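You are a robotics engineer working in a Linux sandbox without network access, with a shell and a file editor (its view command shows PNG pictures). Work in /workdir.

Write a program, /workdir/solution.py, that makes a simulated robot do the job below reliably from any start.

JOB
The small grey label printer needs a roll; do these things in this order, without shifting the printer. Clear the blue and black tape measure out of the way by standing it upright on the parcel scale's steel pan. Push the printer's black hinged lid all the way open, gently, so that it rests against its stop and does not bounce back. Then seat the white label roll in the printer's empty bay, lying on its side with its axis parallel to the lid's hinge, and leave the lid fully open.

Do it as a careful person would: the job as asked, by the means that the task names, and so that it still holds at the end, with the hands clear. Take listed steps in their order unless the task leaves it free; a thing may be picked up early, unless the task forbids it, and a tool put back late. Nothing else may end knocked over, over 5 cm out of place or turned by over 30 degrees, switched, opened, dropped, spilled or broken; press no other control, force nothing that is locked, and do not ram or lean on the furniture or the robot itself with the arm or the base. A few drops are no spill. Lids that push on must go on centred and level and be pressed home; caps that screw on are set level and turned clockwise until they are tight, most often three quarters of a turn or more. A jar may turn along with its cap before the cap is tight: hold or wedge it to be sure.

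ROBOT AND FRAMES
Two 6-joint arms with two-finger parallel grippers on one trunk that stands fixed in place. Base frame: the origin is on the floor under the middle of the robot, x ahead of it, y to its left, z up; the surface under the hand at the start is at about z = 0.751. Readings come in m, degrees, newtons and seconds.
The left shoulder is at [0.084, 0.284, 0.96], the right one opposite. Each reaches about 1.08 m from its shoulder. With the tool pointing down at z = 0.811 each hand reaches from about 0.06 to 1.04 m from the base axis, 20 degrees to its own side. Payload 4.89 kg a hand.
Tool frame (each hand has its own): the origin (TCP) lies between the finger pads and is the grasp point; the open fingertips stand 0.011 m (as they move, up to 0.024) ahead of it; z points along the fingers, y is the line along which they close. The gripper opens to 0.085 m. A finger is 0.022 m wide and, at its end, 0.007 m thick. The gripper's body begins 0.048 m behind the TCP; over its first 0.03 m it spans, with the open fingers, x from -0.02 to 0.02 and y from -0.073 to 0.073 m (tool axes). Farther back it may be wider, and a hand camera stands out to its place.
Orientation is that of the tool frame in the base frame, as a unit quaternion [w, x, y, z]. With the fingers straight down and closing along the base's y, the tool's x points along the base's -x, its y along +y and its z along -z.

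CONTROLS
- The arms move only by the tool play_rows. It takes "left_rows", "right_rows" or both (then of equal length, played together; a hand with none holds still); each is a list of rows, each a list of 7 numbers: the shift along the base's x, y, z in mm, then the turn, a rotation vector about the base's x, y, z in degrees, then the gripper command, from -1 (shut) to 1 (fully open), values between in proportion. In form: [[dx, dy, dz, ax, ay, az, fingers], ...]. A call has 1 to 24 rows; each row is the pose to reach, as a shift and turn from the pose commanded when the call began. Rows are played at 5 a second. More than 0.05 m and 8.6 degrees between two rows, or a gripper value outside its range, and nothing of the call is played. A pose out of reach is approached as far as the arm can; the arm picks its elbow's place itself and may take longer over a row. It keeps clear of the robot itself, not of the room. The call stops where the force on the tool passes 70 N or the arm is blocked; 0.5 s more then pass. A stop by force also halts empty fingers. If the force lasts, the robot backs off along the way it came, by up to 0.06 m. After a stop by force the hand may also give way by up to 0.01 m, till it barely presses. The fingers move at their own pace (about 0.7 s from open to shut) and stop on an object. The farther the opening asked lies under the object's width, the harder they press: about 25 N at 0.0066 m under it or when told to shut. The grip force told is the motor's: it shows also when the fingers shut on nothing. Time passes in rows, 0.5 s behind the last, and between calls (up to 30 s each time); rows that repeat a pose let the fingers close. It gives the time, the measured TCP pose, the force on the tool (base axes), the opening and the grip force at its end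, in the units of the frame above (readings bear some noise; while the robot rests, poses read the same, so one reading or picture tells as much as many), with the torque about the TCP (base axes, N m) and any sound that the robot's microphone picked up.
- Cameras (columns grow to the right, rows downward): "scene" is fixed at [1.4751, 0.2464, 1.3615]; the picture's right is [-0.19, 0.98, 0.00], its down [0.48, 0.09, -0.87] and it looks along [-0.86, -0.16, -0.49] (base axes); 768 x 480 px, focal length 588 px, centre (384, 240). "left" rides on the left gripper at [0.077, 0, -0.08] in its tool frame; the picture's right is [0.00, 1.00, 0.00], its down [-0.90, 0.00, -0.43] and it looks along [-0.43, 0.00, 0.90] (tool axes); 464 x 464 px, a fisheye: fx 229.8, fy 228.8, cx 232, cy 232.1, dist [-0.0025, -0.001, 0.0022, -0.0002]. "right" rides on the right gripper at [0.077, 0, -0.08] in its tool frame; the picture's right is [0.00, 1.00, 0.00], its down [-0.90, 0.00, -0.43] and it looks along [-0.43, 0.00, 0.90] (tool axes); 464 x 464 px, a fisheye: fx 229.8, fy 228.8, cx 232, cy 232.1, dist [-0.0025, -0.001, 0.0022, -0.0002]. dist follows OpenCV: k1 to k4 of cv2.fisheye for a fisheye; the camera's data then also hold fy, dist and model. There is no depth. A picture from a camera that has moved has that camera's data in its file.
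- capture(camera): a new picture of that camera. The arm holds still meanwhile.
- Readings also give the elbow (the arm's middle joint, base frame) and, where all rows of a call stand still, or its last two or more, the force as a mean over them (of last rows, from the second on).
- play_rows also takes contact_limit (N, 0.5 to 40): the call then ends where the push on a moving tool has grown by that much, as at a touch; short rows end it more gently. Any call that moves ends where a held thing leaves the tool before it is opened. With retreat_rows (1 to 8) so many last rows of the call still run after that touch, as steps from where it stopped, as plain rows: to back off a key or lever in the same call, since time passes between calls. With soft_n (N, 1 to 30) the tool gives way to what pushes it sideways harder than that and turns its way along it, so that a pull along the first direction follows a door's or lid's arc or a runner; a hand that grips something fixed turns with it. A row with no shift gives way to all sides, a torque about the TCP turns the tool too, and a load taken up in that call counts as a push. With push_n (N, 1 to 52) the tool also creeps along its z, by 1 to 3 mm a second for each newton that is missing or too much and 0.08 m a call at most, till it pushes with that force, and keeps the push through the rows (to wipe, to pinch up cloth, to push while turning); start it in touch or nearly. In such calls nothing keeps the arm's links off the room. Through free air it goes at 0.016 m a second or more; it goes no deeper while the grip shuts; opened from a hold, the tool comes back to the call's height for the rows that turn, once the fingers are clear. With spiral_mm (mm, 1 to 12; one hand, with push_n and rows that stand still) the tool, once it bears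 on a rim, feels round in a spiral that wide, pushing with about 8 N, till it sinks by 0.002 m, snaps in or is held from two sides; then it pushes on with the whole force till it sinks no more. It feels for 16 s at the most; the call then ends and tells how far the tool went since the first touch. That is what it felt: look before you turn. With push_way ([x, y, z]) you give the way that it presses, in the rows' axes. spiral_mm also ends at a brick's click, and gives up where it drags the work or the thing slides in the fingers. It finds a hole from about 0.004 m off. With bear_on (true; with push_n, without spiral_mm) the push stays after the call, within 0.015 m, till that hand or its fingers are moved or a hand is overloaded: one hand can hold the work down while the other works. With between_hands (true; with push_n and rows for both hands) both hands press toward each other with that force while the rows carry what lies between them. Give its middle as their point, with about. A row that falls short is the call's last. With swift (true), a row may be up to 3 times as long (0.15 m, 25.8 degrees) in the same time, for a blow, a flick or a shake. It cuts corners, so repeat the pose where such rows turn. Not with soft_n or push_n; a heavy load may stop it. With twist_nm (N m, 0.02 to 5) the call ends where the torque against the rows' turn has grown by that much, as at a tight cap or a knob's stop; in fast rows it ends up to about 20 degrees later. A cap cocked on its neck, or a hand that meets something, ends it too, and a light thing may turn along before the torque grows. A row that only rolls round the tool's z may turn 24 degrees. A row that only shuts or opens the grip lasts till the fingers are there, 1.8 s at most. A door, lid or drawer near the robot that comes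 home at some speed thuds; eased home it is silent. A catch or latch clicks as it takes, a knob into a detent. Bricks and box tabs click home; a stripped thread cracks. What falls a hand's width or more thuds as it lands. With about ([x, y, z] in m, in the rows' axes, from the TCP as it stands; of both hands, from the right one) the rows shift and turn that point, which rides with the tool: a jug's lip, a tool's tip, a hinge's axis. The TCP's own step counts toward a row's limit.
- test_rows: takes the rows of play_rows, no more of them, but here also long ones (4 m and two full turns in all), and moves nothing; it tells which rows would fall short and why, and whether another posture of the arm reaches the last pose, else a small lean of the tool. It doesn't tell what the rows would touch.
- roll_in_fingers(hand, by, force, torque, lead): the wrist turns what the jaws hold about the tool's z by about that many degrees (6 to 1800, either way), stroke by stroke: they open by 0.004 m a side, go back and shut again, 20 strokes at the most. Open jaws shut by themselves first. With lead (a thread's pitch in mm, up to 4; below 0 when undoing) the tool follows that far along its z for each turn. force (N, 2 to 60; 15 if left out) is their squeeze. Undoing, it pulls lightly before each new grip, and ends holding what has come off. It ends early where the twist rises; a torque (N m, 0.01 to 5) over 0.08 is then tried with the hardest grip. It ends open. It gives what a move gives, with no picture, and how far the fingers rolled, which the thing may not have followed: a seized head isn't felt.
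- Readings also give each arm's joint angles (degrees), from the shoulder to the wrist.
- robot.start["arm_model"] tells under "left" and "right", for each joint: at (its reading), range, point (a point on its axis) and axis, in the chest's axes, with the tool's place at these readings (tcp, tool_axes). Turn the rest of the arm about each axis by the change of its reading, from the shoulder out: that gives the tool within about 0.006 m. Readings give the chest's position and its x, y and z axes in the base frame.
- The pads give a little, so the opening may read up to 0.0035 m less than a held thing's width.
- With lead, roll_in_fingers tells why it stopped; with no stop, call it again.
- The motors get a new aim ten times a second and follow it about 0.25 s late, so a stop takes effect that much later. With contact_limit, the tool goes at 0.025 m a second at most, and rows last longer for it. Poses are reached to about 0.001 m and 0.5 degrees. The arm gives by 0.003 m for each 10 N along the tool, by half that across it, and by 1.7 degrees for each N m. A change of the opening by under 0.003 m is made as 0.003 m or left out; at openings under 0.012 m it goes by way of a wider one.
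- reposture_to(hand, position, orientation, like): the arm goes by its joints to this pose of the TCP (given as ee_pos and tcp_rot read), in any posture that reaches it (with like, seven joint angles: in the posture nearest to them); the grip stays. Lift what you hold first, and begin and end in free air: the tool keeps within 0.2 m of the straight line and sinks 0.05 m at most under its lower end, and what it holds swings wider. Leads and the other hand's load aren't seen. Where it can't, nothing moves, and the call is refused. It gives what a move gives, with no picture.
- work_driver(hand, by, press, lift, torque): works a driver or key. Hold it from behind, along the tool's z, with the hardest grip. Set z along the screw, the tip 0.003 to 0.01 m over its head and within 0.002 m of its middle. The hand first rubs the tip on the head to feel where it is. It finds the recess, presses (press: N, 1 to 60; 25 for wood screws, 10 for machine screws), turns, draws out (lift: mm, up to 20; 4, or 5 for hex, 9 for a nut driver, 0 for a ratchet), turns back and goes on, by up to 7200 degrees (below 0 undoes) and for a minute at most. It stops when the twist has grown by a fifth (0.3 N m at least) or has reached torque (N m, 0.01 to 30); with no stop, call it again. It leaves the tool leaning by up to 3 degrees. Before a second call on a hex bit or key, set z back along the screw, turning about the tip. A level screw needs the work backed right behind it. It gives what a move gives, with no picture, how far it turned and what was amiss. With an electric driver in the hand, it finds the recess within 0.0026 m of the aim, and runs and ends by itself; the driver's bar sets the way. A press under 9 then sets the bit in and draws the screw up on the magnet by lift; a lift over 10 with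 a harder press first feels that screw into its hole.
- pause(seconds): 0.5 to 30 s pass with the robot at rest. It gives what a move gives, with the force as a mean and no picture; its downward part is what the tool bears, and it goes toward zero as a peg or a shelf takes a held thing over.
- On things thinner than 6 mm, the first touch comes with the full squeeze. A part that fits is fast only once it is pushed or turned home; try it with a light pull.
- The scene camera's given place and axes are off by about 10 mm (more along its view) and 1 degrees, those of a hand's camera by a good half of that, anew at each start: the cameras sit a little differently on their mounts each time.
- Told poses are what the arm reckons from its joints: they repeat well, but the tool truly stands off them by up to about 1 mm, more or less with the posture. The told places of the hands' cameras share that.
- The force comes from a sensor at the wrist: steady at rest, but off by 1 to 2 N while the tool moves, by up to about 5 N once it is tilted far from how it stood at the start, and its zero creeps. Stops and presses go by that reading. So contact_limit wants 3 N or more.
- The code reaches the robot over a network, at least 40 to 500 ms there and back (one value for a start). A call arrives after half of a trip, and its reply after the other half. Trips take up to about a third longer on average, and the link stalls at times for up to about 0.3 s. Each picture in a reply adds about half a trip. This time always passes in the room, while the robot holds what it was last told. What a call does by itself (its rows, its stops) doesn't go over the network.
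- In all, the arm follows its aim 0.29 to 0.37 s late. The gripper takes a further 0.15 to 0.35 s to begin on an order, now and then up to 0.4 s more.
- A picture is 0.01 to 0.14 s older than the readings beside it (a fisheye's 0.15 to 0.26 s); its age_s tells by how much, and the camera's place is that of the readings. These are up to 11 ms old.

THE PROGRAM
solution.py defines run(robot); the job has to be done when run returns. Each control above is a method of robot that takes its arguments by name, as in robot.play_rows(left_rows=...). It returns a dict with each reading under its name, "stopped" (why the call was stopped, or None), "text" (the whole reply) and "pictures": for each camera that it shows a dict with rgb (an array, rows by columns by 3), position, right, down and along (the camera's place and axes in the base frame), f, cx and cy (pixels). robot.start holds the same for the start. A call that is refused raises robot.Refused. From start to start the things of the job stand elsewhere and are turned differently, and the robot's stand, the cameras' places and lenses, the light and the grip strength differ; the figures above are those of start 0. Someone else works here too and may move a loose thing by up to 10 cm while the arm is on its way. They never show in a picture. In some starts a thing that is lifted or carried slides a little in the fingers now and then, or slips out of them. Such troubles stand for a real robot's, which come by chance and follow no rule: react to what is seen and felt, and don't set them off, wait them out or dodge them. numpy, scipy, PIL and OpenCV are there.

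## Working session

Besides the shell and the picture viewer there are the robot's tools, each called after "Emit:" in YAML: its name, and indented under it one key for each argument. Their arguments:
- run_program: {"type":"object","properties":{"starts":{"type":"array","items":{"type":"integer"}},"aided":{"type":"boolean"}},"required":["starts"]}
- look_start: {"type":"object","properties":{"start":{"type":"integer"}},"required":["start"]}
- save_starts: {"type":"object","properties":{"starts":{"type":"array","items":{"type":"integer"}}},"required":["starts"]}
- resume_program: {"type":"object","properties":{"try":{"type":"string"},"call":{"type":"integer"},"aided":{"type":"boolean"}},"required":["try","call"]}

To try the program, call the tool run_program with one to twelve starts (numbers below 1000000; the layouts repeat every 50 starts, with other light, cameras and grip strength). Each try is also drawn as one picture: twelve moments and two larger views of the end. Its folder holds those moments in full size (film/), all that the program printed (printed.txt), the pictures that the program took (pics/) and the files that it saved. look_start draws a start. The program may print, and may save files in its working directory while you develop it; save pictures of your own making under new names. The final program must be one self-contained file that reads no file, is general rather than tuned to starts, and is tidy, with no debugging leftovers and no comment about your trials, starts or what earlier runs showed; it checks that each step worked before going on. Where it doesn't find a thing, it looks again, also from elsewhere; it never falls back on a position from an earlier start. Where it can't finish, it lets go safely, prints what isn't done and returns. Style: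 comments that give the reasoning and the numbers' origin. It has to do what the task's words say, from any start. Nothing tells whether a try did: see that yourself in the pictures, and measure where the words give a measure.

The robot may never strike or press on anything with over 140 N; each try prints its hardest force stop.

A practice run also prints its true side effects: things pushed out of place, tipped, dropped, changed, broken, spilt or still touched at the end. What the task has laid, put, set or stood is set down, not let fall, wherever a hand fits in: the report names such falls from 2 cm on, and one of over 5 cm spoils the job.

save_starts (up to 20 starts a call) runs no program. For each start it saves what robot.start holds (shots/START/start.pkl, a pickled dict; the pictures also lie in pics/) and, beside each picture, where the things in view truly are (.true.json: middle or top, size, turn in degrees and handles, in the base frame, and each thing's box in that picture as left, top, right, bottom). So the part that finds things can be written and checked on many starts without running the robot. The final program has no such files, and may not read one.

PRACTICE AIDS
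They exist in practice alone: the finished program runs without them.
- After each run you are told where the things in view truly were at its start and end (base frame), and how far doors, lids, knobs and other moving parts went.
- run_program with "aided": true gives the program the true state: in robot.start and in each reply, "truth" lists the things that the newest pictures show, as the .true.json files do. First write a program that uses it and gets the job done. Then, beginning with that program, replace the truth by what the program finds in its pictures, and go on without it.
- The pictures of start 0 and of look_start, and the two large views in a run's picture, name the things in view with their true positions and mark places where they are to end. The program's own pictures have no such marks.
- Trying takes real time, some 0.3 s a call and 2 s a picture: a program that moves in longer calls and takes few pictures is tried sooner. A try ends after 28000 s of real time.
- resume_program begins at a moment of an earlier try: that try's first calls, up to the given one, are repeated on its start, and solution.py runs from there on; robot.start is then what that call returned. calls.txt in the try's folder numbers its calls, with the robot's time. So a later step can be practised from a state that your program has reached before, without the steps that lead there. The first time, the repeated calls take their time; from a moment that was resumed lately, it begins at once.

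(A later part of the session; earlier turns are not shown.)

View /workdir/runs/021_start35/film.png

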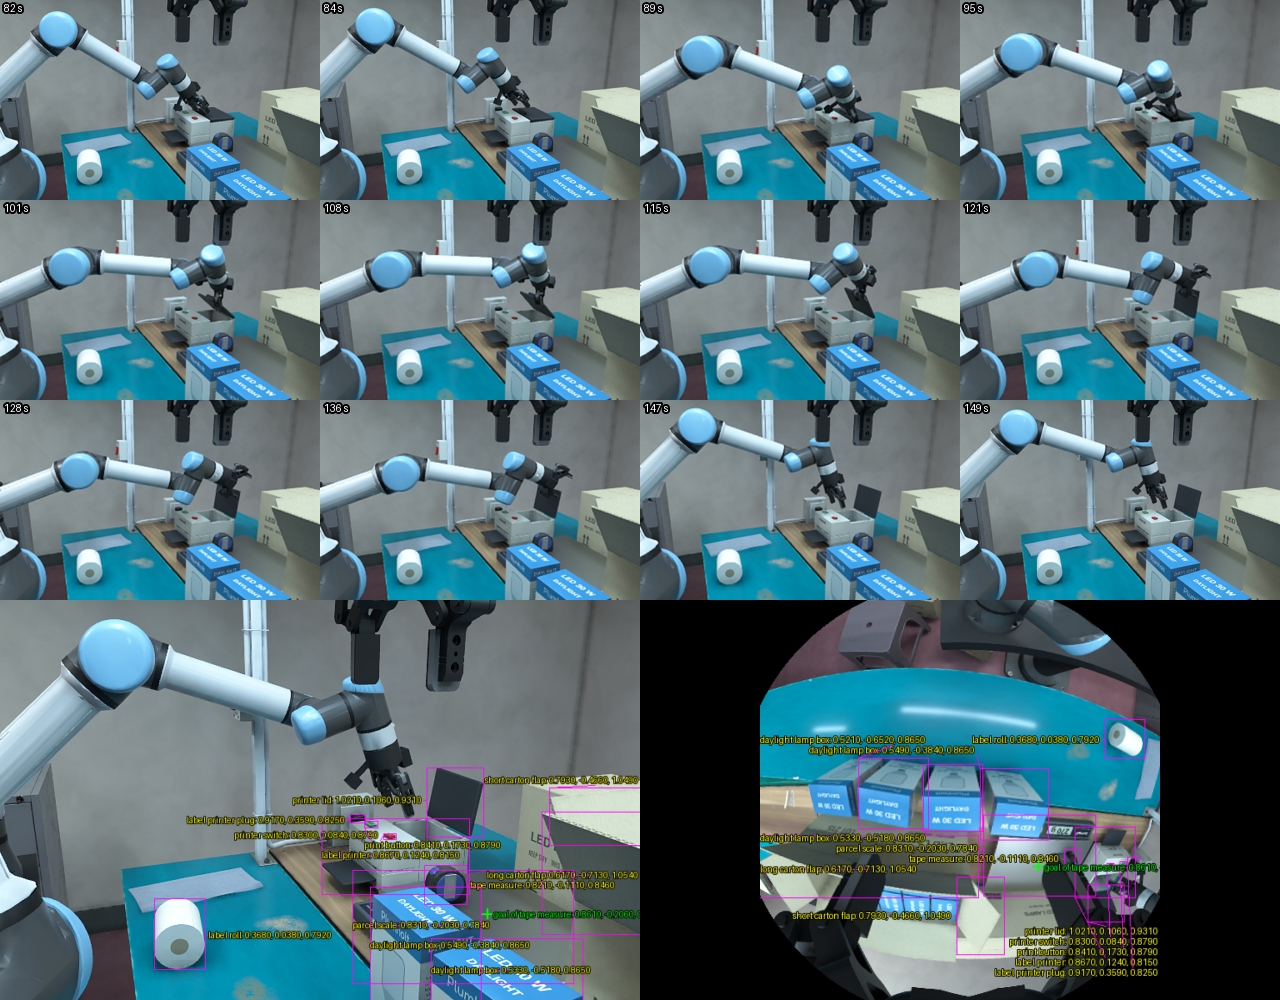

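```bash
cd /workdir && ls -la src runs | head -80 && cat mk.sh && cat src/a_geom.py src/a_model.py src/b_see.py
```

```text
runs:
total 172
drwxr-xr-x 43 agent agent 4096 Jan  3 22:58 .
drwxr-xr-x  8 agent agent 4096 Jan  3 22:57 ..
drwxr-xr-x  4 agent agent 4096 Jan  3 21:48 003_start0
drwxr-xr-x  4 agent agent 4096 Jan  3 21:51 004_start39
drwxr-xr-x  4 agent agent 4096 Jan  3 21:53 005_start39
drwxr-xr-x  4 agent agent 4096 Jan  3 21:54 006_start1
drwxr-xr-x  4 agent agent 4096 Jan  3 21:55 006_start139
drwxr-xr-x  4 agent agent 4096 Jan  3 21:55 006_start21
drwxr-xr-x  4 agent agent 4096 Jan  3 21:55 006_start22
drwxr-xr-x  4 agent agent 4096 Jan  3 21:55 006_start39
drwxr-xr-x  4 agent agent 4096 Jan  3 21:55 006_start89
drwxr-xr-x  4 agent agent 4096 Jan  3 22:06 007_start39
drwxr-xr-x  3 agent agent 4096 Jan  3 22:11 008_start39
drwxr-xr-x  4 agent agent 4096 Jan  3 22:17 009_start39
drwxr-xr-x  4 agent agent 4096 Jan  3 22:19 010_start39
drwxr-xr-x  4 agent agent 4096 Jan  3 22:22 011_start22
drwxr-xr-x  3 agent agent 4096 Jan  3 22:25 012_start22
drwxr-xr-x  4 agent agent 4096 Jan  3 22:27 013_start22
drwxr-xr-x  4 agent agent 4096 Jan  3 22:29 014_start12
drwxr-xr-x  4 agent agent 4096 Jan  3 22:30 014_start122
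drwxr-xr-x  4 agent agent 4096 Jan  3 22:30 014_start26
drwxr-xr-x  4 agent agent 4096 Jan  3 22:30 014_start36
drwxr-xr-x  4 agent agent 4096 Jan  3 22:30 014_start51
drwxr-xr-x  4 agent agent 4096 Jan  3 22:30 014_start59
drwxr-xr-x  4 agent agent 4096 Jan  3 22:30 014_start6
drwxr-xr-x  4 agent agent 4096 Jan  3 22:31 014_start71
drwxr-xr-x  4 agent agent 4096 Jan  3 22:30 014_start72
drwxr-xr-x  4 agent agent 4096 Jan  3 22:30 014_start9
drwxr-xr-x  4 agent agent 4096 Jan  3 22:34 015_start22
drwxr-xr-x  4 agent agent 4096 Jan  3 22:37 016_start22
drwxr-xr-x  4 agent agent 4096 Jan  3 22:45 017_start13
drwxr-xr-x  4 agent agent 4096 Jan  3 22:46 017_start22
drwxr-xr-x  4 agent agent 4096 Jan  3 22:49 018_start22
drwxr-xr-x  4 agent agent 4096 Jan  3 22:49 018_start27
drwxr-xr-x  4 agent agent 4096 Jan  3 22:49 018_start35
drwxr-xr-x  4 agent agent 4096 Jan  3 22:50 018_start37
drwxr-xr-x  4 agent agent 4096 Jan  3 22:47 018_start4
drwxr-xr-x  4 agent agent 4096 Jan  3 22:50 018_start5
drwxr-xr-x  4 agent agent 4096 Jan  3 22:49 018_start51
drwxr-xr-x  4 agent agent 4096 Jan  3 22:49 018_start8
drwxr-xr-x  4 agent agent 4096 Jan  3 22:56 019_start35
drwxr-xr-x  4 agent agent 4096 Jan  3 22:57 020_start35
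drwxr-xr-x  4 agent agent 4096 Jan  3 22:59 021_start35

src:
total 128
drwxr-xr-x 2 agent agent 4096 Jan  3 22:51 .
drwxr-xr-x 8 agent agent 4096 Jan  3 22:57 ..
-rw-r--r-- 1 agent agent 1645 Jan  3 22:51 a_geom.py
-rw-r--r-- 1 agent agent 1444 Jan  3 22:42 a_model.py
-rw-r--r-- 1 agent agent 4185 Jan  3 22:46 b_printer.py
-rw-r--r-- 1 agent agent 4818 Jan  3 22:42 b_see.py
-rw-r--r-- 1 agent agent 5633 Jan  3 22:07 c_arm.py
-rw-r--r-- 1 agent agent 6099 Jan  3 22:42 d_move.py
-rw-r--r-- 1 agent agent 6117 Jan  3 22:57 e_plan.py
-rw-r--r-- 1 agent agent 9134 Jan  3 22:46 f_job.py
-rw-r--r-- 1 agent agent 7061 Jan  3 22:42 old_b_see.py
-rw-r--r-- 1 agent agent  806 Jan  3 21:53 x1.py
-rw-r--r-- 1 agent agent 2146 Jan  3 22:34 x10.py
-rw-r--r-- 1 agent agent 1221 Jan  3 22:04 x2.py
-rw-r--r-- 1 agent agent 1589 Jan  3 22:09 x3.py
-rw-r--r-- 1 agent agent 1300 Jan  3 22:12 x4.py
-rw-r--r-- 1 agent agent 1092 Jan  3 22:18 x5.py
-rw-r--r-- 1 agent agent 2586 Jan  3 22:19 x6.py
-rw-r--r-- 1 agent agent  701 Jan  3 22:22 x7.py
-rw-r--r-- 1 agent agent  831 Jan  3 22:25 x8.py
-rw-r--r-- 1 agent agent 2260 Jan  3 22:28 x9.py
-rw-r--r-- 1 agent agent 3031 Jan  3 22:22 x_common.py
-rw-r--r-- 1 agent agent 1771 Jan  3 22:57 y1.py
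-rw-r--r-- 1 agent agent 2707 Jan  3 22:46 z_dev.py
#!/bin/bash
cat src/a_geom.py src/a_model.py src/b_see.py src/b_printer.py $(ls src/b_things.py 2>/dev/null) src/c_arm.py src/d_move.py src/e_plan.py src/f_job.py src/z_dev.py > solution.py
python3 -m pyflakes solution.py 2>/dev/null || python3 -c "import ast;ast.parse(open('solution.py').read())"
import functools
import itertools

import cv2
import numpy as np
from scipy import ndimage, optimize
from scipy.spatial.transform import Rotation

X, Y, Z = np.eye(3)


# ---------------------------------------------------------------- geometry

def unit(v):
    return v / np.maximum(np.linalg.norm(v, axis=-1, keepdims=True), 1e-12)


def pose(rot=np.eye(3), at=(0, 0, 0)):
    out = np.eye(4)
    out[:3, :3], out[:3, 3] = rot, at
    return out


def shift(by):
    return pose(at=by)


def turn(axis, degrees):
    return pose(Rotation.from_rotvec(np.radians(degrees) * np.asarray(axis, float)).as_matrix())


def apply(frame, points):
    return np.asarray(points, float) @ frame[:3, :3].T + frame[:3, 3]


def inverse(frame):
    return np.linalg.inv(frame)


def turn_between(a, b):
    """Rotation vector (degrees, base axes) that takes pose a's attitude to pose b's."""
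    return Rotation.from_matrix(b[:3, :3] @ a[:3, :3].T).as_rotvec(degrees=True)


def line(a, b, step=0.04, step_turn=7.0):
    """Poses on the straight way from a (left out) to b."""
    by, rot = b[:3, 3] - a[:3, 3], turn_between(a, b)
    n = int(max(np.linalg.norm(by) / step, np.linalg.norm(rot) / step_turn)) + 1
    return [pose((turn(rot, k / n) @ a)[:3, :3], a[:3, 3] + by * k / n) for k in range(1, n + 1)]


def box_gap(points, frame, box):
    """Distance of points from a box (x0, x1, y0, y1, z0, z1) in that frame; below 0 inside."""
    local = (points - frame[:3, 3]) @ frame[:3, :3]
    out = np.maximum(np.array(box[0::2]) - local, local - np.array(box[1::2]))
    return np.linalg.norm(np.maximum(out, 0), axis=-1) + np.minimum(out.max(-1), 0)



# ---------------------------------------------------------------- the things and their sizes
# Sizes (m) are measured from hand camera pictures and by touch. The printer's frame has its origin
# in the middle of the hinge: u runs from the printer's front to the hinge, v along the hinge, z up.

LID_HALF, LID_AJAR, LID_STOP = 0.0845, 2.5, 100.0
RIB_U, RIB_LENGTH, RIB_THICK = -0.1115, 0.06, 0.008
ROCK = 20
TAPE_FOOT = 0.034
ROLL_RADIUS, ROLL_HALF, ROLL_PAST = 0.04, 0.05, 0.005
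ROLL_RELEASE = (-0.060, 0, -0.012)
FURNITURE = [
    ("post", (-0.395, -0.36, 0.224, 0.252, -0.12, 1.5)), ("lamp switch", (-0.433, -0.395, 0.209, 0.267, 0.232, 0.32)),
    ("shut carton", (0.06, 0.30, -0.635, -0.165, -0.118, 0.133)), ("open carton", (-0.34, 0.03, -1.15, -0.56, -0.115, 0.235)),
    ("lamp boxes", (-0.45, -0.36, -1.1, -0.484, -0.118, 0.11)), ("socket", (-0.175, -0.065, 0.215, 0.31, -0.115, 0.02)),
    ("bench", (-0.78, 0.42, -2, 0.33, -0.2, -0.115)), ("printer", (-0.215, 0.005, -0.085, 0.085, -0.115, 0.014))]


class Room:
    """What the arms have to keep clear of."""

    def __init__(self):
        self.printer = None
        self.things = {}  # name: (frame, box)

    def obstacles(self):
        if self.printer is None:
            return [("anything on the bench", np.eye(4), (0.2, 2, -2, 2, 0, 1.11))]
        return [(name, self.printer, box) for name, box in FURNITURE] + [(name, *thing) for name, thing in self.things.items()]

# ---------------------------------------------------------------- pictures

class View:
    """A picture with its camera. mount is the camera's error (turn, shift; in its own axes)."""

    def __init__(self, picture, name, mount):
        self.name, self.mount = name, mount
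        self.rgb = np.asarray(picture["rgb"], np.float32)
        self.smooth = cv2.GaussianBlur(self.rgb, (0, 0), 0.8)
        axes = np.array([picture[k] for k in ("right", "down", "along")]).T
        self.told = pose(Rotation.from_matrix(axes).as_matrix(), picture["position"])
        self.focal = np.array([picture["f"], picture.get("fy", picture["f"])])
        self.centre = np.array([picture["cx"], picture["cy"]]) - 0.5
        self.dist = picture["dist"] if picture.get("model") == "fisheye" else None

    @property
    def camera(self):
        return self.told @ pose(Rotation.from_rotvec(self.mount[:3]).as_matrix(), self.mount[3:])

    @property
    def eye(self):
        return self.camera[:3, 3]

    def _stretch(self, angle):
        return 1 + sum(k * angle ** (2 * n + 2) for n, k in enumerate(self.dist))

    def project(self, points):
        camera = self.camera
        local = (points - camera[:3, 3]) @ camera[:3, :3]
        if self.dist is None:
            scale = 1 / np.maximum(local[..., 2:], 1e-3)
        else:
            off = np.linalg.norm(local[..., :2], axis=-1, keepdims=True) + 1e-12
            angle = np.arctan2(off, local[..., 2:])
            scale = angle * self._stretch(angle) / off
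        return self.centre + self.focal * scale * local[..., :2]

    def rays(self, pixels):
        flat = (np.asarray(pixels, float) - self.centre) / self.focal
        off = np.linalg.norm(flat, axis=-1, keepdims=True) + 1e-12
        angle = np.arctan(off) if self.dist is None else off / self._stretch(off / self._stretch(off))
        return np.concatenate([flat / off * np.sin(angle), np.cos(angle)], -1) @ self.camera[:3, :3].T

    def on_level(self, pixels, height):
        """Where the pixels' rays meet the level plane at that height."""
        rays, eye = self.rays(pixels), self.eye
        return eye + rays * (height - eye[2]) / np.minimum(rays[..., 2:], -1e-3)

    def inside(self, pixels):
        rows, columns = self.rgb.shape[:2]
        ok = (pixels > 1).all(-1) & (pixels < (columns - 2, rows - 2)).all(-1)
        return ok if self.dist is None else ok & (np.linalg.norm(pixels - self.centre, axis=-1) < 1.03 * self.focal[0])

    def sample(self, pixels, image=None):
        image = self.smooth if image is None else image
        at = np.moveaxis(pixels[..., ::-1], -1, 0)
        if image.ndim == 2:
            return ndimage.map_coordinates(image, at, order=1, mode="nearest")
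        return np.stack([self.sample(pixels, image[..., k]) for k in range(image.shape[2])], -1)

    def colour(self, points):
        return self.sample(self.project(points))

    def tint(self, channel):
        """How far that colour channel stands over the other two, as a share of it."""
        others = np.delete(self.smooth, channel, -1).max(-1)
        return (self.smooth[..., channel] - others) / (self.smooth[..., channel] + 15)


def blobs(mask, least):
    """The middles and areas (pixels) of the convex hulls of the mask's patches."""
    found = []
    for outline in cv2.findContours(mask.astype(np.uint8), cv2.RETR_LIST, cv2.CHAIN_APPROX_NONE)[0]:
        m = cv2.moments(cv2.convexHull(outline))
        if m["m00"] >= least and cv2.contourArea(outline, oriented=True) <= 0:  # not a hole
            found.append((np.array([m["m10"], m["m01"]]) / m["m00"], m["m00"]))
    return found


def grid(xs, ys, z):
    return np.array([(x, y, z) for x in xs for y in ys])


def find_edge(view, image, points, darkward, reach):
    """Near each of a row of points: the pixel where the image falls most steeply, going darkward.

    Also tells which of them are sure, and the image's level on the bright side.
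    """
    pixels = view.project(points)
    normal = unit(np.gradient(pixels, axis=0)[:, ::-1] * (1, -1))
    normal *= np.sign(((view.project(points + 0.001 * darkward) - pixels) * normal).sum(-1, keepdims=True))
    offsets = np.arange(-reach - 1, reach + 1.01, 0.25)
    track = pixels[:, None] + offsets[:, None] * normal[:, None]
    level = view.sample(track, image)
    fall = -4 * ndimage.gaussian_filter1d(level, 2.5, axis=1, order=1, mode="nearest")
    peak = fall.argmax(1)
    sure = (fall.max(1) > 0.035 * level[:, 0] + 1) & (abs(offsets[peak]) < reach) & view.inside(track).all(1)
    return track[np.arange(len(peak)), peak], sure, level[:, 0]


def line_misses(view, ends, pixels):
    """By how many pixels these lie off the straight line through the two points."""
    return view.rays(pixels) @ unit(np.cross(*(ends - view.eye))) * view.focal[0]
```

```bash
cd /workdir && cat src/b_printer.py src/c_arm.py
```

```text
# ---------------------------------------------------------------- finding the printer

BENCH_Z = 0.751  # about; the fit finds the true height
HINGE_UP = 0.118
TOP_Z, TOP_FRONT, TOP_REAR, TOP_HALF = 0.0055, -0.21, -0.1225, 0.0847
MOUNT_SPREAD = np.array([0.008] * 3 + [0.005] * 3)  # how far off a hand camera may sit (rad, m)
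KEYS = np.array([(-0.175, -0.045, 0.0095), (-0.175, 0.045, 0.009)])  # the red switch, the green button


def key_blobs(view):
    return blobs(view.tint(0) > 0.27, 3), blobs(view.tint(1) > 0.085, 3)


def spot_printer(view):
    """A first guess of the printer's frame, and its merit: a red and a green key on a white top before a dark lid."""
    reds, greens = ([view.on_level(c, BENCH_Z + HINGE_UP + KEYS[0, 2]) for c, _ in found] for found in key_blobs(view))
    white = np.r_[grid((-0.145, -0.135), np.linspace(-0.065, 0.065, 7), TOP_Z), grid((-0.19, -0.175, -0.16), (-0.012, 0, 0.012), TOP_Z)]
    dark = grid((-0.10, -0.07, -0.04), (-0.06, -0.03, 0, 0.03, 0.06), TOP_Z)
    best = None, 0
    for red, green in itertools.product(reds, greens):
        if abs(np.linalg.norm(green - red) - 0.09) > 0.014:
            continue
        along = unit(green - red)
        frame = pose(np.c_[np.cross(along, Z), along, Z], (red + green) / 2) @ shift(-KEYS.mean(0))
        top, lid = (view.colour(apply(frame, p)) for p in (white, dark))
        level = np.percentile(top.min(-1), 75)
        merit = min(np.mean((top.min(-1) > 0.72 * top.max(-1)) & (top.min(-1) > max(0.75 * level, 50))),
                    np.mean(lid.mean(-1) < 0.7 * level))
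        if merit > max(best[1], 0.55):
            best = frame, merit
    return best


def printer_marks(view, frame, slack):
    """What a view shows of the printer within slack (m) of that frame: its keys and its white top's edges."""
    scale = view.focal[0] / np.linalg.norm(apply(frame, KEYS.mean(0)) - view.eye)
    keys = []
    for key, found in zip(KEYS, key_blobs(view)):
        at = view.project(apply(frame, key))
        near = [(area, c) for c, area in found if np.linalg.norm(c - at) < scale * (slack + 0.004) + 1]
        if near and view.inside(at + 0.018 * scale * unit(at - view.centre)):
            keys.append((key, max(near, key=lambda n: n[0])[1]))
    corners = np.array([(TOP_FRONT, -TOP_HALF, TOP_Z), (TOP_REAR, -TOP_HALF, TOP_Z), (TOP_REAR, TOP_HALF, TOP_Z), (TOP_FRONT, TOP_HALF, TOP_Z)])
    edges = []
    if slack < 0.01:
        for a, b in zip(corners, np.roll(corners, -1, 0)):
            points = apply(frame, np.linspace(a, b, 16)[1:-1])
            outward = frame[:3, :3] @ np.cross(unit(b - a), Z)
            pixels, sure, bright = find_edge(view, view.smooth.min(-1), points, outward, max(slack * scale, 2.5))
            sure &= bright > 0.7 * np.percentile(bright, 80)  # not where something hides the white
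            if sure.sum() > 3:
                edges.append((a, b, pixels[sure]))
    return keys, edges


def printer_misses(view, frame, marks):
    """By how many pixels the marks miss a printer that stands in that frame."""
    keys, edges = marks
    out = [1.5 * (view.project(apply(frame, key)) - pixel) for key, pixel in keys]
    out += [line_misses(view, apply(frame, [a, b]), pixels) for a, b, pixels in edges]
    return np.concatenate(out) if out else np.zeros(0)



def fit_printer(views, frame, slack):
    """Refines the printer's frame, and with it (in place) the mount of the camera that took the views.

    Also tells how many of the marks then fit to within a pixel.
    """
    marks = [printer_marks(view, frame, slack) for view in views]
    mount = views[0].mount
    before = mount.copy()

    def moved(change):
        return frame @ shift(change[6:9]) @ turn(Z, 100 * change[9])

    def misses(change):
        mount[:] = before + change[:6]
        return np.concatenate([printer_misses(v, moved(change), m) for v, m in zip(views, marks)] + [0.5 * mount / MOUNT_SPREAD])

    change = optimize.least_squares(misses, np.zeros(10), loss="soft_l1" if slack > 0.01 else "cauchy",
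                                    f_scale=0.8, x_scale=0.004, max_nfev=40).x
    return moved(change), np.sum(abs(misses(change)[:-6]) < 1)

# ---------------------------------------------------------------- the arm's shape and reach

# Balls (x, y, z, radius; tool frame) that cover the gripper, its camera and the last wrist link.
HAND_BALLS = np.array(
    [(0, s * 0.046, z, 0.013) for s in (-1, 1) for z in (0.0, -0.018)]
    + [(0, y, z, 0.024) for y in (-0.052, 0.052) for z in (-0.045, -0.075)]
    + [(0, 0, -0.07, 0.03), (0.085, 0, -0.095, 0.026), (-0.04, 0, -0.105, 0.034)]
    + [(0, 0, z, 0.043) for z in (-0.11, -0.15, -0.19, -0.23, -0.26)])


class Arm:
    """Closed-form kinematics of one arm, in the elbow-up posture that it starts in.

    Three parallel joints swing in an upright plane that the first joint aims; the wrist stands
    out sideways from that plane. All lengths and signs are read from the robot's arm model.
    """

    def __init__(self, start, side):
        model = start["arm_model"][side]
        used = [0, 1, 3, 4, 5, 6]  # the third entry is a dummy joint
        point = np.array(model["point"])[used] + start["chest position"]
        axis = np.array(model["axis"])[used]
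        across = axis[1]
        self.limits = np.array(model["range"])[used]
        self.base = point[0]
        self.sense = np.sign(axis[0, 2])  # the two arms are mirror images
        self.out = (point - self.base) @ across
        flat = point - np.outer(self.out, across)
        self.upper, self.fore = np.linalg.norm(np.diff(flat[1:4], axis=0), axis=1)
        self.wrist = abs((point[5] - point[4]) @ axis[4])
        self.hand = abs((np.array(model["tcp"]) + start["chest position"] - point[4]) @ axis[5])

    def _plane(self, tcp, tool_z):
        """Heading of the arm's plane, its normal, and the direction of the middle wrist link."""
        centre = tcp - self.hand * tool_z - self.base
        span = np.maximum(np.hypot(centre[:, 0], centre[:, 1]), abs(self.out[4]) + 1e-6)
        heading = np.arctan2(centre[:, 1], centre[:, 0]) - np.arcsin(self.out[4] / span)
        across = np.stack([-np.sin(heading), np.cos(heading), 0 * heading], -1)
        return centre, heading, across, unit(np.cross(tool_z, across))

    def solve(self, poses):
        """For tool poses: joint angles, degrees left to the nearest limit, and covering balls."""
        poses = np.asarray(poses).reshape(-1, 4, 4)
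        tool_x, tool_y, tool_z, tcp = (poses[:, :3, k] for k in range(4))
        centre, heading, across, link = self._plane(tcp, tool_z)
        ahead = np.cross(across, Z)
        inner = centre - self.wrist * link
        r, h = (inner * ahead).sum(-1), inner[:, 2]
        cos_elbow = (r * r + h * h - self.upper ** 2 - self.fore ** 2) / (2 * self.upper * self.fore)
        bend = np.arccos(np.clip(cos_elbow, -1, 1))
        lean = np.arctan2(r, h) - np.arctan2(self.fore * np.sin(bend), self.upper + self.fore * np.cos(bend))
        q = np.degrees(np.stack([
            self.sense * heading, lean, bend,
            lean + bend + np.arctan2(link[:, 2], (link * ahead).sum(-1)),
            np.arccos(np.clip(self.sense * (tool_z * across).sum(-1), -1, 1)),
            self.sense * np.arctan2((tool_y * link).sum(-1), -(tool_x * link).sum(-1))], -1))
        spare = np.minimum(q - self.limits[:, 0], self.limits[:, 1] - q).min(-1)
        # The wrist is singular where the tool lies along the plane's normal: keep 20 degrees off.
        spare = np.minimum(spare, np.minimum(q[:, 4], 180 - q[:, 4]) - 20)
        spare = np.where(np.hypot(centre[:, 0], centre[:, 1]) > 0.22, spare, -90)

        elbow = self.base + self.upper * (np.sin(lean)[:, None] * ahead + np.cos(lean)[:, None] * Z)
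        wrist2 = self.base + inner
        wrist1 = wrist2 + (self.out[3] - self.out[4]) * across
        outward = -np.sign(self.out[4]) * across
        balls = [(self.base + t * (elbow - self.base) + self.out[1] * across, 0.062) for t in np.linspace(0, 1, 7)]
        balls += [(elbow + t * (wrist1 - elbow), 0.039) for t in np.linspace(0, 1, 21)]
        balls += [(elbow - 0.02 * outward, 0.06), (wrist1 + 0.02 * outward, 0.045), ((wrist1 + wrist2) / 2, 0.042), (wrist2 - 0.02 * link, 0.045),
                  (wrist2 + 0.04 * link, 0.042)]
        hand = np.einsum("nij,kj->nki", poses[:, :3, :3], HAND_BALLS[:, :3]) + tcp[:, None]
        centres = np.concatenate([hand, np.stack([c for c, _ in balls], 1)], 1)
        return q, spare, centres, np.r_[HAND_BALLS[:, 3], [radius for _, radius in balls]]

    def sweep(self, a, b, step=0.04):
        """Poses from a to b: the TCP goes straight and the last joint never passes its end stop."""
        rolls = self.solve([a, b])[0][:, 5] * self.sense
        t = np.linspace(0, 1, 121)[:, None]
        tcp = a[:3, 3] + t * (b[:3, 3] - a[:3, 3])
        tool_z = unit(a[:3, 2] + t * (b[:3, 2] - a[:3, 2]))
        way = self.rolled(tcp, tool_z, rolls[0] + t[:, 0] * (rolls[1] - rolls[0]))
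        turns = Rotation.from_matrix(way[1:, :3, :3] @ way[:-1, :3, :3].transpose(0, 2, 1)).magnitude()
        effort = np.cumsum(np.maximum(np.degrees(turns) / 6.0, np.linalg.norm(np.diff(tcp, axis=0), axis=1) / step))
        marks = np.linspace(0, effort[-1], int(effort[-1]) + 2)[1:-1]
        return list(way[np.searchsorted(effort, marks) + 1]) + [b]

    def rolled(self, tcp, tool_z, roll):
        """Tool poses from their places, directions and last joint angles."""
        link = self._plane(tcp, tool_z)[3]
        roll = np.radians(roll)[:, None]
        tool_x = -np.cos(roll) * link - np.sin(roll) * np.cross(tool_z, link)
        out = np.tile(np.eye(4), (len(tcp), 1, 1))
        out[:, :3] = np.stack([tool_x, np.cross(tool_z, tool_x), tool_z, tcp], -1)
        return out
```

```bash
cd /workdir && cat src/d_move.py src/e_plan.py
```

```text
# ---------------------------------------------------------------- moving

OPEN, SHUT = 1.0, -1.0
JAW = 0.085  # full opening


class Failed(Exception):
    """A step that cannot be finished."""


def jaws(width):
    """Gripper command for that opening."""
    return float(np.clip(2 * width / JAW - 1, SHUT, OPEN))


class Hand:
    """One arm with its gripper and camera. The room tells what it has to keep clear of."""

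    def __init__(self, robot, side, room):
        self.robot, self.side, self.room = robot, side, room
        self.arm = Arm(robot.start, side)
        self.other = None
        self.grip = OPEN
        self.load = np.zeros((0, 4))  # balls round what it carries, tool frame
        self.read(robot.start)
        self.aim = self.pose

    def read(self, reply):
        side = self.side
        rot = Rotation.from_quat(np.roll(reply[side + "_tcp_rot"], -1)).as_matrix()
        self.pose = pose(rot, reply[side + "_ee_pos"])
        self.force = np.array(reply[side + "_force"])
        self.torque = np.array(reply[side + "_ft_torque"])
        self.gap = reply[side + "_finger_gap"]
        self.reply = reply

    def play(self, poses, grip=None, **options):
        """Goes through these poses; returns why it was stopped, or None."""
        self.grip = self.grip if grip is None else grip
        for first in range(0, len(poses), 24):
            part = poses[first:first + 24]
            rows = [[*(1000 * (p[:3, 3] - self.aim[:3, 3])), *turn_between(self.aim, p), self.grip] for p in part]
            reply = self.robot.play_rows(**{self.side + "_rows": np.round(rows, 3).tolist()}, **options)
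            self.read(reply)
            # A row out of reach is cut short without a stop being told, so compare for oneself.
            short = np.linalg.norm((self.pose - part[-1])[:3, 3]) > 0.012 and "soft_n" not in options
            stopped = reply["stopped"] or ("fell short" if short else None)
            self.aim = self.pose if stopped or "soft_n" in options else part[-1]
            if stopped:
                return stopped
        return None

    def set_grip(self, grip):
        self.play([self.aim] * 4, grip)

    def feel(self):
        """The force at rest, which is much steadier than that read in motion."""
        self.read(self.robot.pause(seconds=0.5))
        return self.force

    def picture(self):
        return self.robot.capture(camera=self.side)["pictures"][self.side]

    def room_left(self, poses, touching=()):
        """For each pose, the least distance to anything in the room; below 0 also when out of reach.

        The fingers and their load may come near the things named in touching.
        """
        poses = np.asarray(poses).reshape(-1, 4, 4)
        _, spare, centres, radii = self.arm.solve(poses)
        load = np.einsum("nij,kj->nki", poses[:, :3, :3], self.load[:, :3]) + poses[:, None, :3, 3]
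        centres, radii = np.concatenate([load, centres], 1), np.r_[self.load[:, 3], radii]
        gap = (spare - 4) * 0.002  # a degree of joint travel counts like 2 mm of room
        for name, frame, box in self.room.obstacles():
            skip = len(self.load) + 9 if name in touching else 0
            gap = np.minimum(gap, (box_gap(centres[:, skip:], frame, box) - radii[skip:]).min(1))
        _, _, others, other_radii = self.other.arm.solve(self.other.pose)
        apart = np.linalg.norm(centres[:, ::2, None] - others[0, ::2], axis=-1) - radii[::2, None] - other_radii[::2]
        return np.minimum(gap, apart.min((1, 2)) - 0.03)

    def ranked(self, options, touching=(), least=0.003):
        """The options that leave that much room, the best first, each as its poses and its note."""
        dislikes, poses, notes = zip(*options)
        poses = np.array(poses)
        room = self.room_left(poses, touching).reshape(poses.shape[:2]).min(1)
        rolls = self.arm.solve(poses)[0][:, 5].reshape(poses.shape[:2])
        rolling = abs(np.diff(rolls, prepend=self.arm.solve(self.aim)[0][0, 5])).sum(1)
        cost = np.array(dislikes) + 0.05 * np.exp((least - room) / 0.01) + 2e-5 * rolling
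        return [(poses[k], notes[k]) for k in np.argsort(cost) if room[k] >= least and abs(rolls[k]).max() < 165]

    def route(self, goal, start=None, step=0.04):
        """A clear way to the goal, or None. Two via poses are bent away from what is in the way."""
        start = self.aim if start is None else start
        needed = min(0.02, *(self.room_left([start, goal]) - 0.004))
        rolls = self.arm.solve([start, goal])[0][:, 5] * self.arm.sense
        t = np.array([[0.25], [0.75]])
        plain = np.c_[start[:3, 3] + t * (goal - start)[:3, 3], start[:3, 2] + t * (goal - start)[:3, 2],
                      rolls[0] + t * (rolls[1] - rolls[0])]

        def rate(vias):
            stops = [start, *self.arm.rolled(vias[:, :3], unit(vias[:, 3:6]), vias[:, 6]), goal]
            way = [p for a, b in zip(stops, stops[1:]) for p in self.arm.sweep(a, b, step)]
            left = self.room_left(way)
            return len(way) * step + 10 * np.maximum(0.04 - left, 0).sum() + 100 * max(needed - left.min(), 0), way, left.min()

        vias, best = plain, rate(plain)
        spread = np.array([0.08, 0.08, 0.08, 0.2, 0.2, 0.0, 25.0])
        dice = np.random.default_rng(0)
        for attempt in range(600):
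            if best[2] > 0.035 or (attempt > 120 and best[2] >= needed):
                break
            trial = vias + dice.normal(size=vias.shape) * spread * dice.uniform(0.2, 1.2) * (dice.random(vias.shape) < 0.5)
            rated = rate(trial)
            if rated[0] < best[0]:
                vias, best = trial, rated
        return best[1] if best[2] >= needed else None

    def travel(self, goal, grip=None, step=0.04):
        way = self.route(goal, step=step)
        if way is None:
            raise Failed("the %s arm finds no clear way" % self.side)
        return self.play(way, grip)


    def go(self, goal, step=0.02, **options):
        """Straight to the goal, so far a row."""
        return self.play(line(self.aim, goal, step), **options)


# ---------------------------------------------------------------- ways to take hold
# Each generator yields (dislike, poses, note). The dislike is counted against the room, in metres,
# that the poses leave round the arm; the note tells the caller what was chosen.

DOWN = turn(Y, 180)  # fingers down, closing along y
FINGERTIP_HALF = 0.011


def tip(opening):
    """How far the fingertips stand ahead of the TCP: they swing on links 57 mm long."""
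    return np.sqrt(0.0571 ** 2 - (opening / 2 - 0.005) ** 2) - 0.0325


def raised(by, place):
    return shift(by * Z) @ place


def about(point, rotation):
    return shift(point) @ rotation @ shift(-np.asarray(point))


def viewpoints(target, distance, earlier=()):
    """Poses from which the hand camera sees the target clear of the fingers: the more upright,
    and the less like the earlier poses, the better."""
    leans = [np.eye(4)] + [turn(apply(turn(Z, way), X), lean) for lean in (12, 24, 36) for way in range(0, 360, 30)]
    for lean, yaw in itertools.product(leans, range(0, 360, 30)):
        look = shift(target) @ lean @ turn(Z, yaw) @ DOWN @ shift((0.25 * distance - 0.06, 0, -distance))
        new = min([np.linalg.norm((look - e)[:3, :3] * (0.5, 0, 1.5)) for e in earlier], default=0)
        yield 0.05 * (1 - lean[2, 2]) - 0.03 * min(new, 1.1), [look], None


def tape_grasps(tape):
    """By its two flat faces. The hand may lean freely in their plane; a tilt out of it, which only
    long reaches need, tips the tape measure over its foot's edge into line with the pads."""
    for flip, lean, tilt in itertools.product((0, 180), range(-40, 41, 5), range(-18, 19, 3)):
        hold = shift(0.010 * Z) @ turn(Y, lean) @ turn(Z, flip) @ DOWN
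        grasp = tape @ about((0, -0.014 * np.sign(tilt), 0.008 - TAPE_FOOT), turn(X, tilt)) @ hold
        eased = about(grasp[:3, 3], turn(tape[:3, 0], 5 * np.sign(tilt))) @ grasp
        yield 0.001 * abs(tilt) + 0.0002 * abs(abs(lean) - 20), [eased @ shift(-0.055 * Z), grasp, raised(0.035, eased)], hold


def tape_placings(pan, hold):
    """Anywhere well inside the pan, the nearer its middle the better, facing any way."""
    for x, y, yaw in itertools.product(np.linspace(-0.09, 0.09, 5), np.linspace(-0.05, 0.05, 3), range(0, 360, 20)):
        tape = pan @ shift((x, y, TAPE_FOOT)) @ turn(Z, yaw)
        yield 0.1 * np.hypot(x, y), [raised(0.10, tape @ hold), tape @ hold, tape @ hold @ shift(-0.07 * Z)], tape


def rib_levers(printer):
    """The rib pinched by its ends, one fingertip's front corner resting on the white top before the lid.

    Rocking over that corner prises the lid up against the printer's own body. A plain pull would
    lift the printer where the catch holds more than the printer's 14 N.
    """
    fulcrum = RIB_U - 0.0175
    for side, (yaw, tilt) in itertools.product((1, -1), ((8, 4), (8, 12), (9, 16), (11, 19), (13, 22), (15, 25))):
        attitude = turn(Z, side * yaw) @ turn(Y, -tilt) @ DOWN
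        corner = apply(attitude, (FINGERTIP_HALF, side * 0.032, tip(RIB_LENGTH) + 0.001))
        u = fulcrum - corner[0]
        pinch = shift((u, side * (u - RIB_U) * np.tan(np.radians(yaw)), TOP_Z - corner[2])) @ attitude
        rocked = about((fulcrum, 0, TOP_Z + 0.009), turn(Y, -ROCK)) @ pinch
        for flip in (0, 180):
            poses = [printer @ p @ turn(Z, flip) for p in (raised(0.025, pinch), pinch, rocked, raised(0.025, rocked))]
            yield 0.0008 * abs(tilt - 12), poses, None


def rib_pulls(printer):
    """The rib pinched across, for a plain pull; the arm can lean aside with this hold."""
    for flip, lean, tilt in itertools.product((90, -90), (-25, -18, -10, 10, 18, 25), (0, 4, 8)):
        attitude = turn(Y, -tilt) @ turn(X, lean) @ turn(Z, flip) @ DOWN
        lowest = np.array([-FINGERTIP_HALF * np.sign(attitude[2, 0]), 0, tip(RIB_THICK)])
        pinch = printer @ shift((RIB_U, -0.003 * np.sign(lean), TOP_Z + 0.002)) @ attitude @ shift(-lowest)
        yield 0.0005 * abs(lean) + 0.001 * tilt, [raised(0.022, pinch), pinch], None


def lid_hook(printer, side, flip, low, high, angle, inward):
    """The open gripper astride the lid's side, a corner of the lower fingertip under the lid and so
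    far in from its edge. As the lid rises the hand swings round to its front, and rolls to lay the
    finger flat against the lid and to keep the upper finger off it."""
    yaw, lean = (np.interp(angle, (45, 90), ends) for ends in zip(low, high))
    roll = np.interp(angle, (10, 40, 90), (35, 0, -20))
    attitude = turn(Z, -side * yaw) @ turn(X, side * lean) @ turn(Z, side * roll) @ DOWN
    corner = np.array([FINGERTIP_HALF, -side * JAW / 2, tip(JAW)])
    at = apply(turn(Y, angle), (-0.110, side * (inward - LID_HALF), -TOP_Z))
    return printer @ shift(at) @ attitude @ shift(-corner) @ turn(Z, flip)


def lid_sweeps(printer):
    """From either side; the more squarely from the side, the deeper the corner gets into the gap."""
    for side, flip, yaw, high in itertools.product((1, -1), (0, 180), range(45, 71, 5), ((60, 45), (75, 50), (82, 58), (85, 66))):
        hook = functools.partial(lid_hook, printer, side, flip, (yaw, 48), high)
        poses = [raised(0.035, hook(0, -0.012)), hook(0, 0), hook(50, 0.005), hook(103, 0.012), hook(95, 0.012) @ shift(-0.05 * Z)]
        yield 0.0005 * yaw + 0.0002 * abs(high[0] - 75), poses, hook


def roll_grasps(roll, printer):
    """Across the roll, the fingertips just past its middle; and the way down into the bay with that hold.

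    The hand leans to the front there, away from the open lid.
    """
    for end, lean, tilt, way in itertools.product((0, 180), (0, -6, 6, -12, 12, -18, 18), range(-30, 31, 10), (90, -90)):
        hold = turn(Y, lean) @ DOWN @ shift((ROLL_PAST - tip(2 * ROLL_RADIUS)) * Z)
        grasp = roll @ turn(Z, end) @ turn(X, tilt) @ hold
        seat = printer @ shift(ROLL_RELEASE) @ turn(Y, -13) @ turn(Z, way) @ hold
        yield (0.0003 * abs(tilt) + 0.0006 * abs(lean),
               [grasp @ shift(-0.07 * Z), grasp, raised(0.06, grasp), shift(-0.012 * printer[:3, 0]) @ raised(0.085, seat), seat], hold)
```

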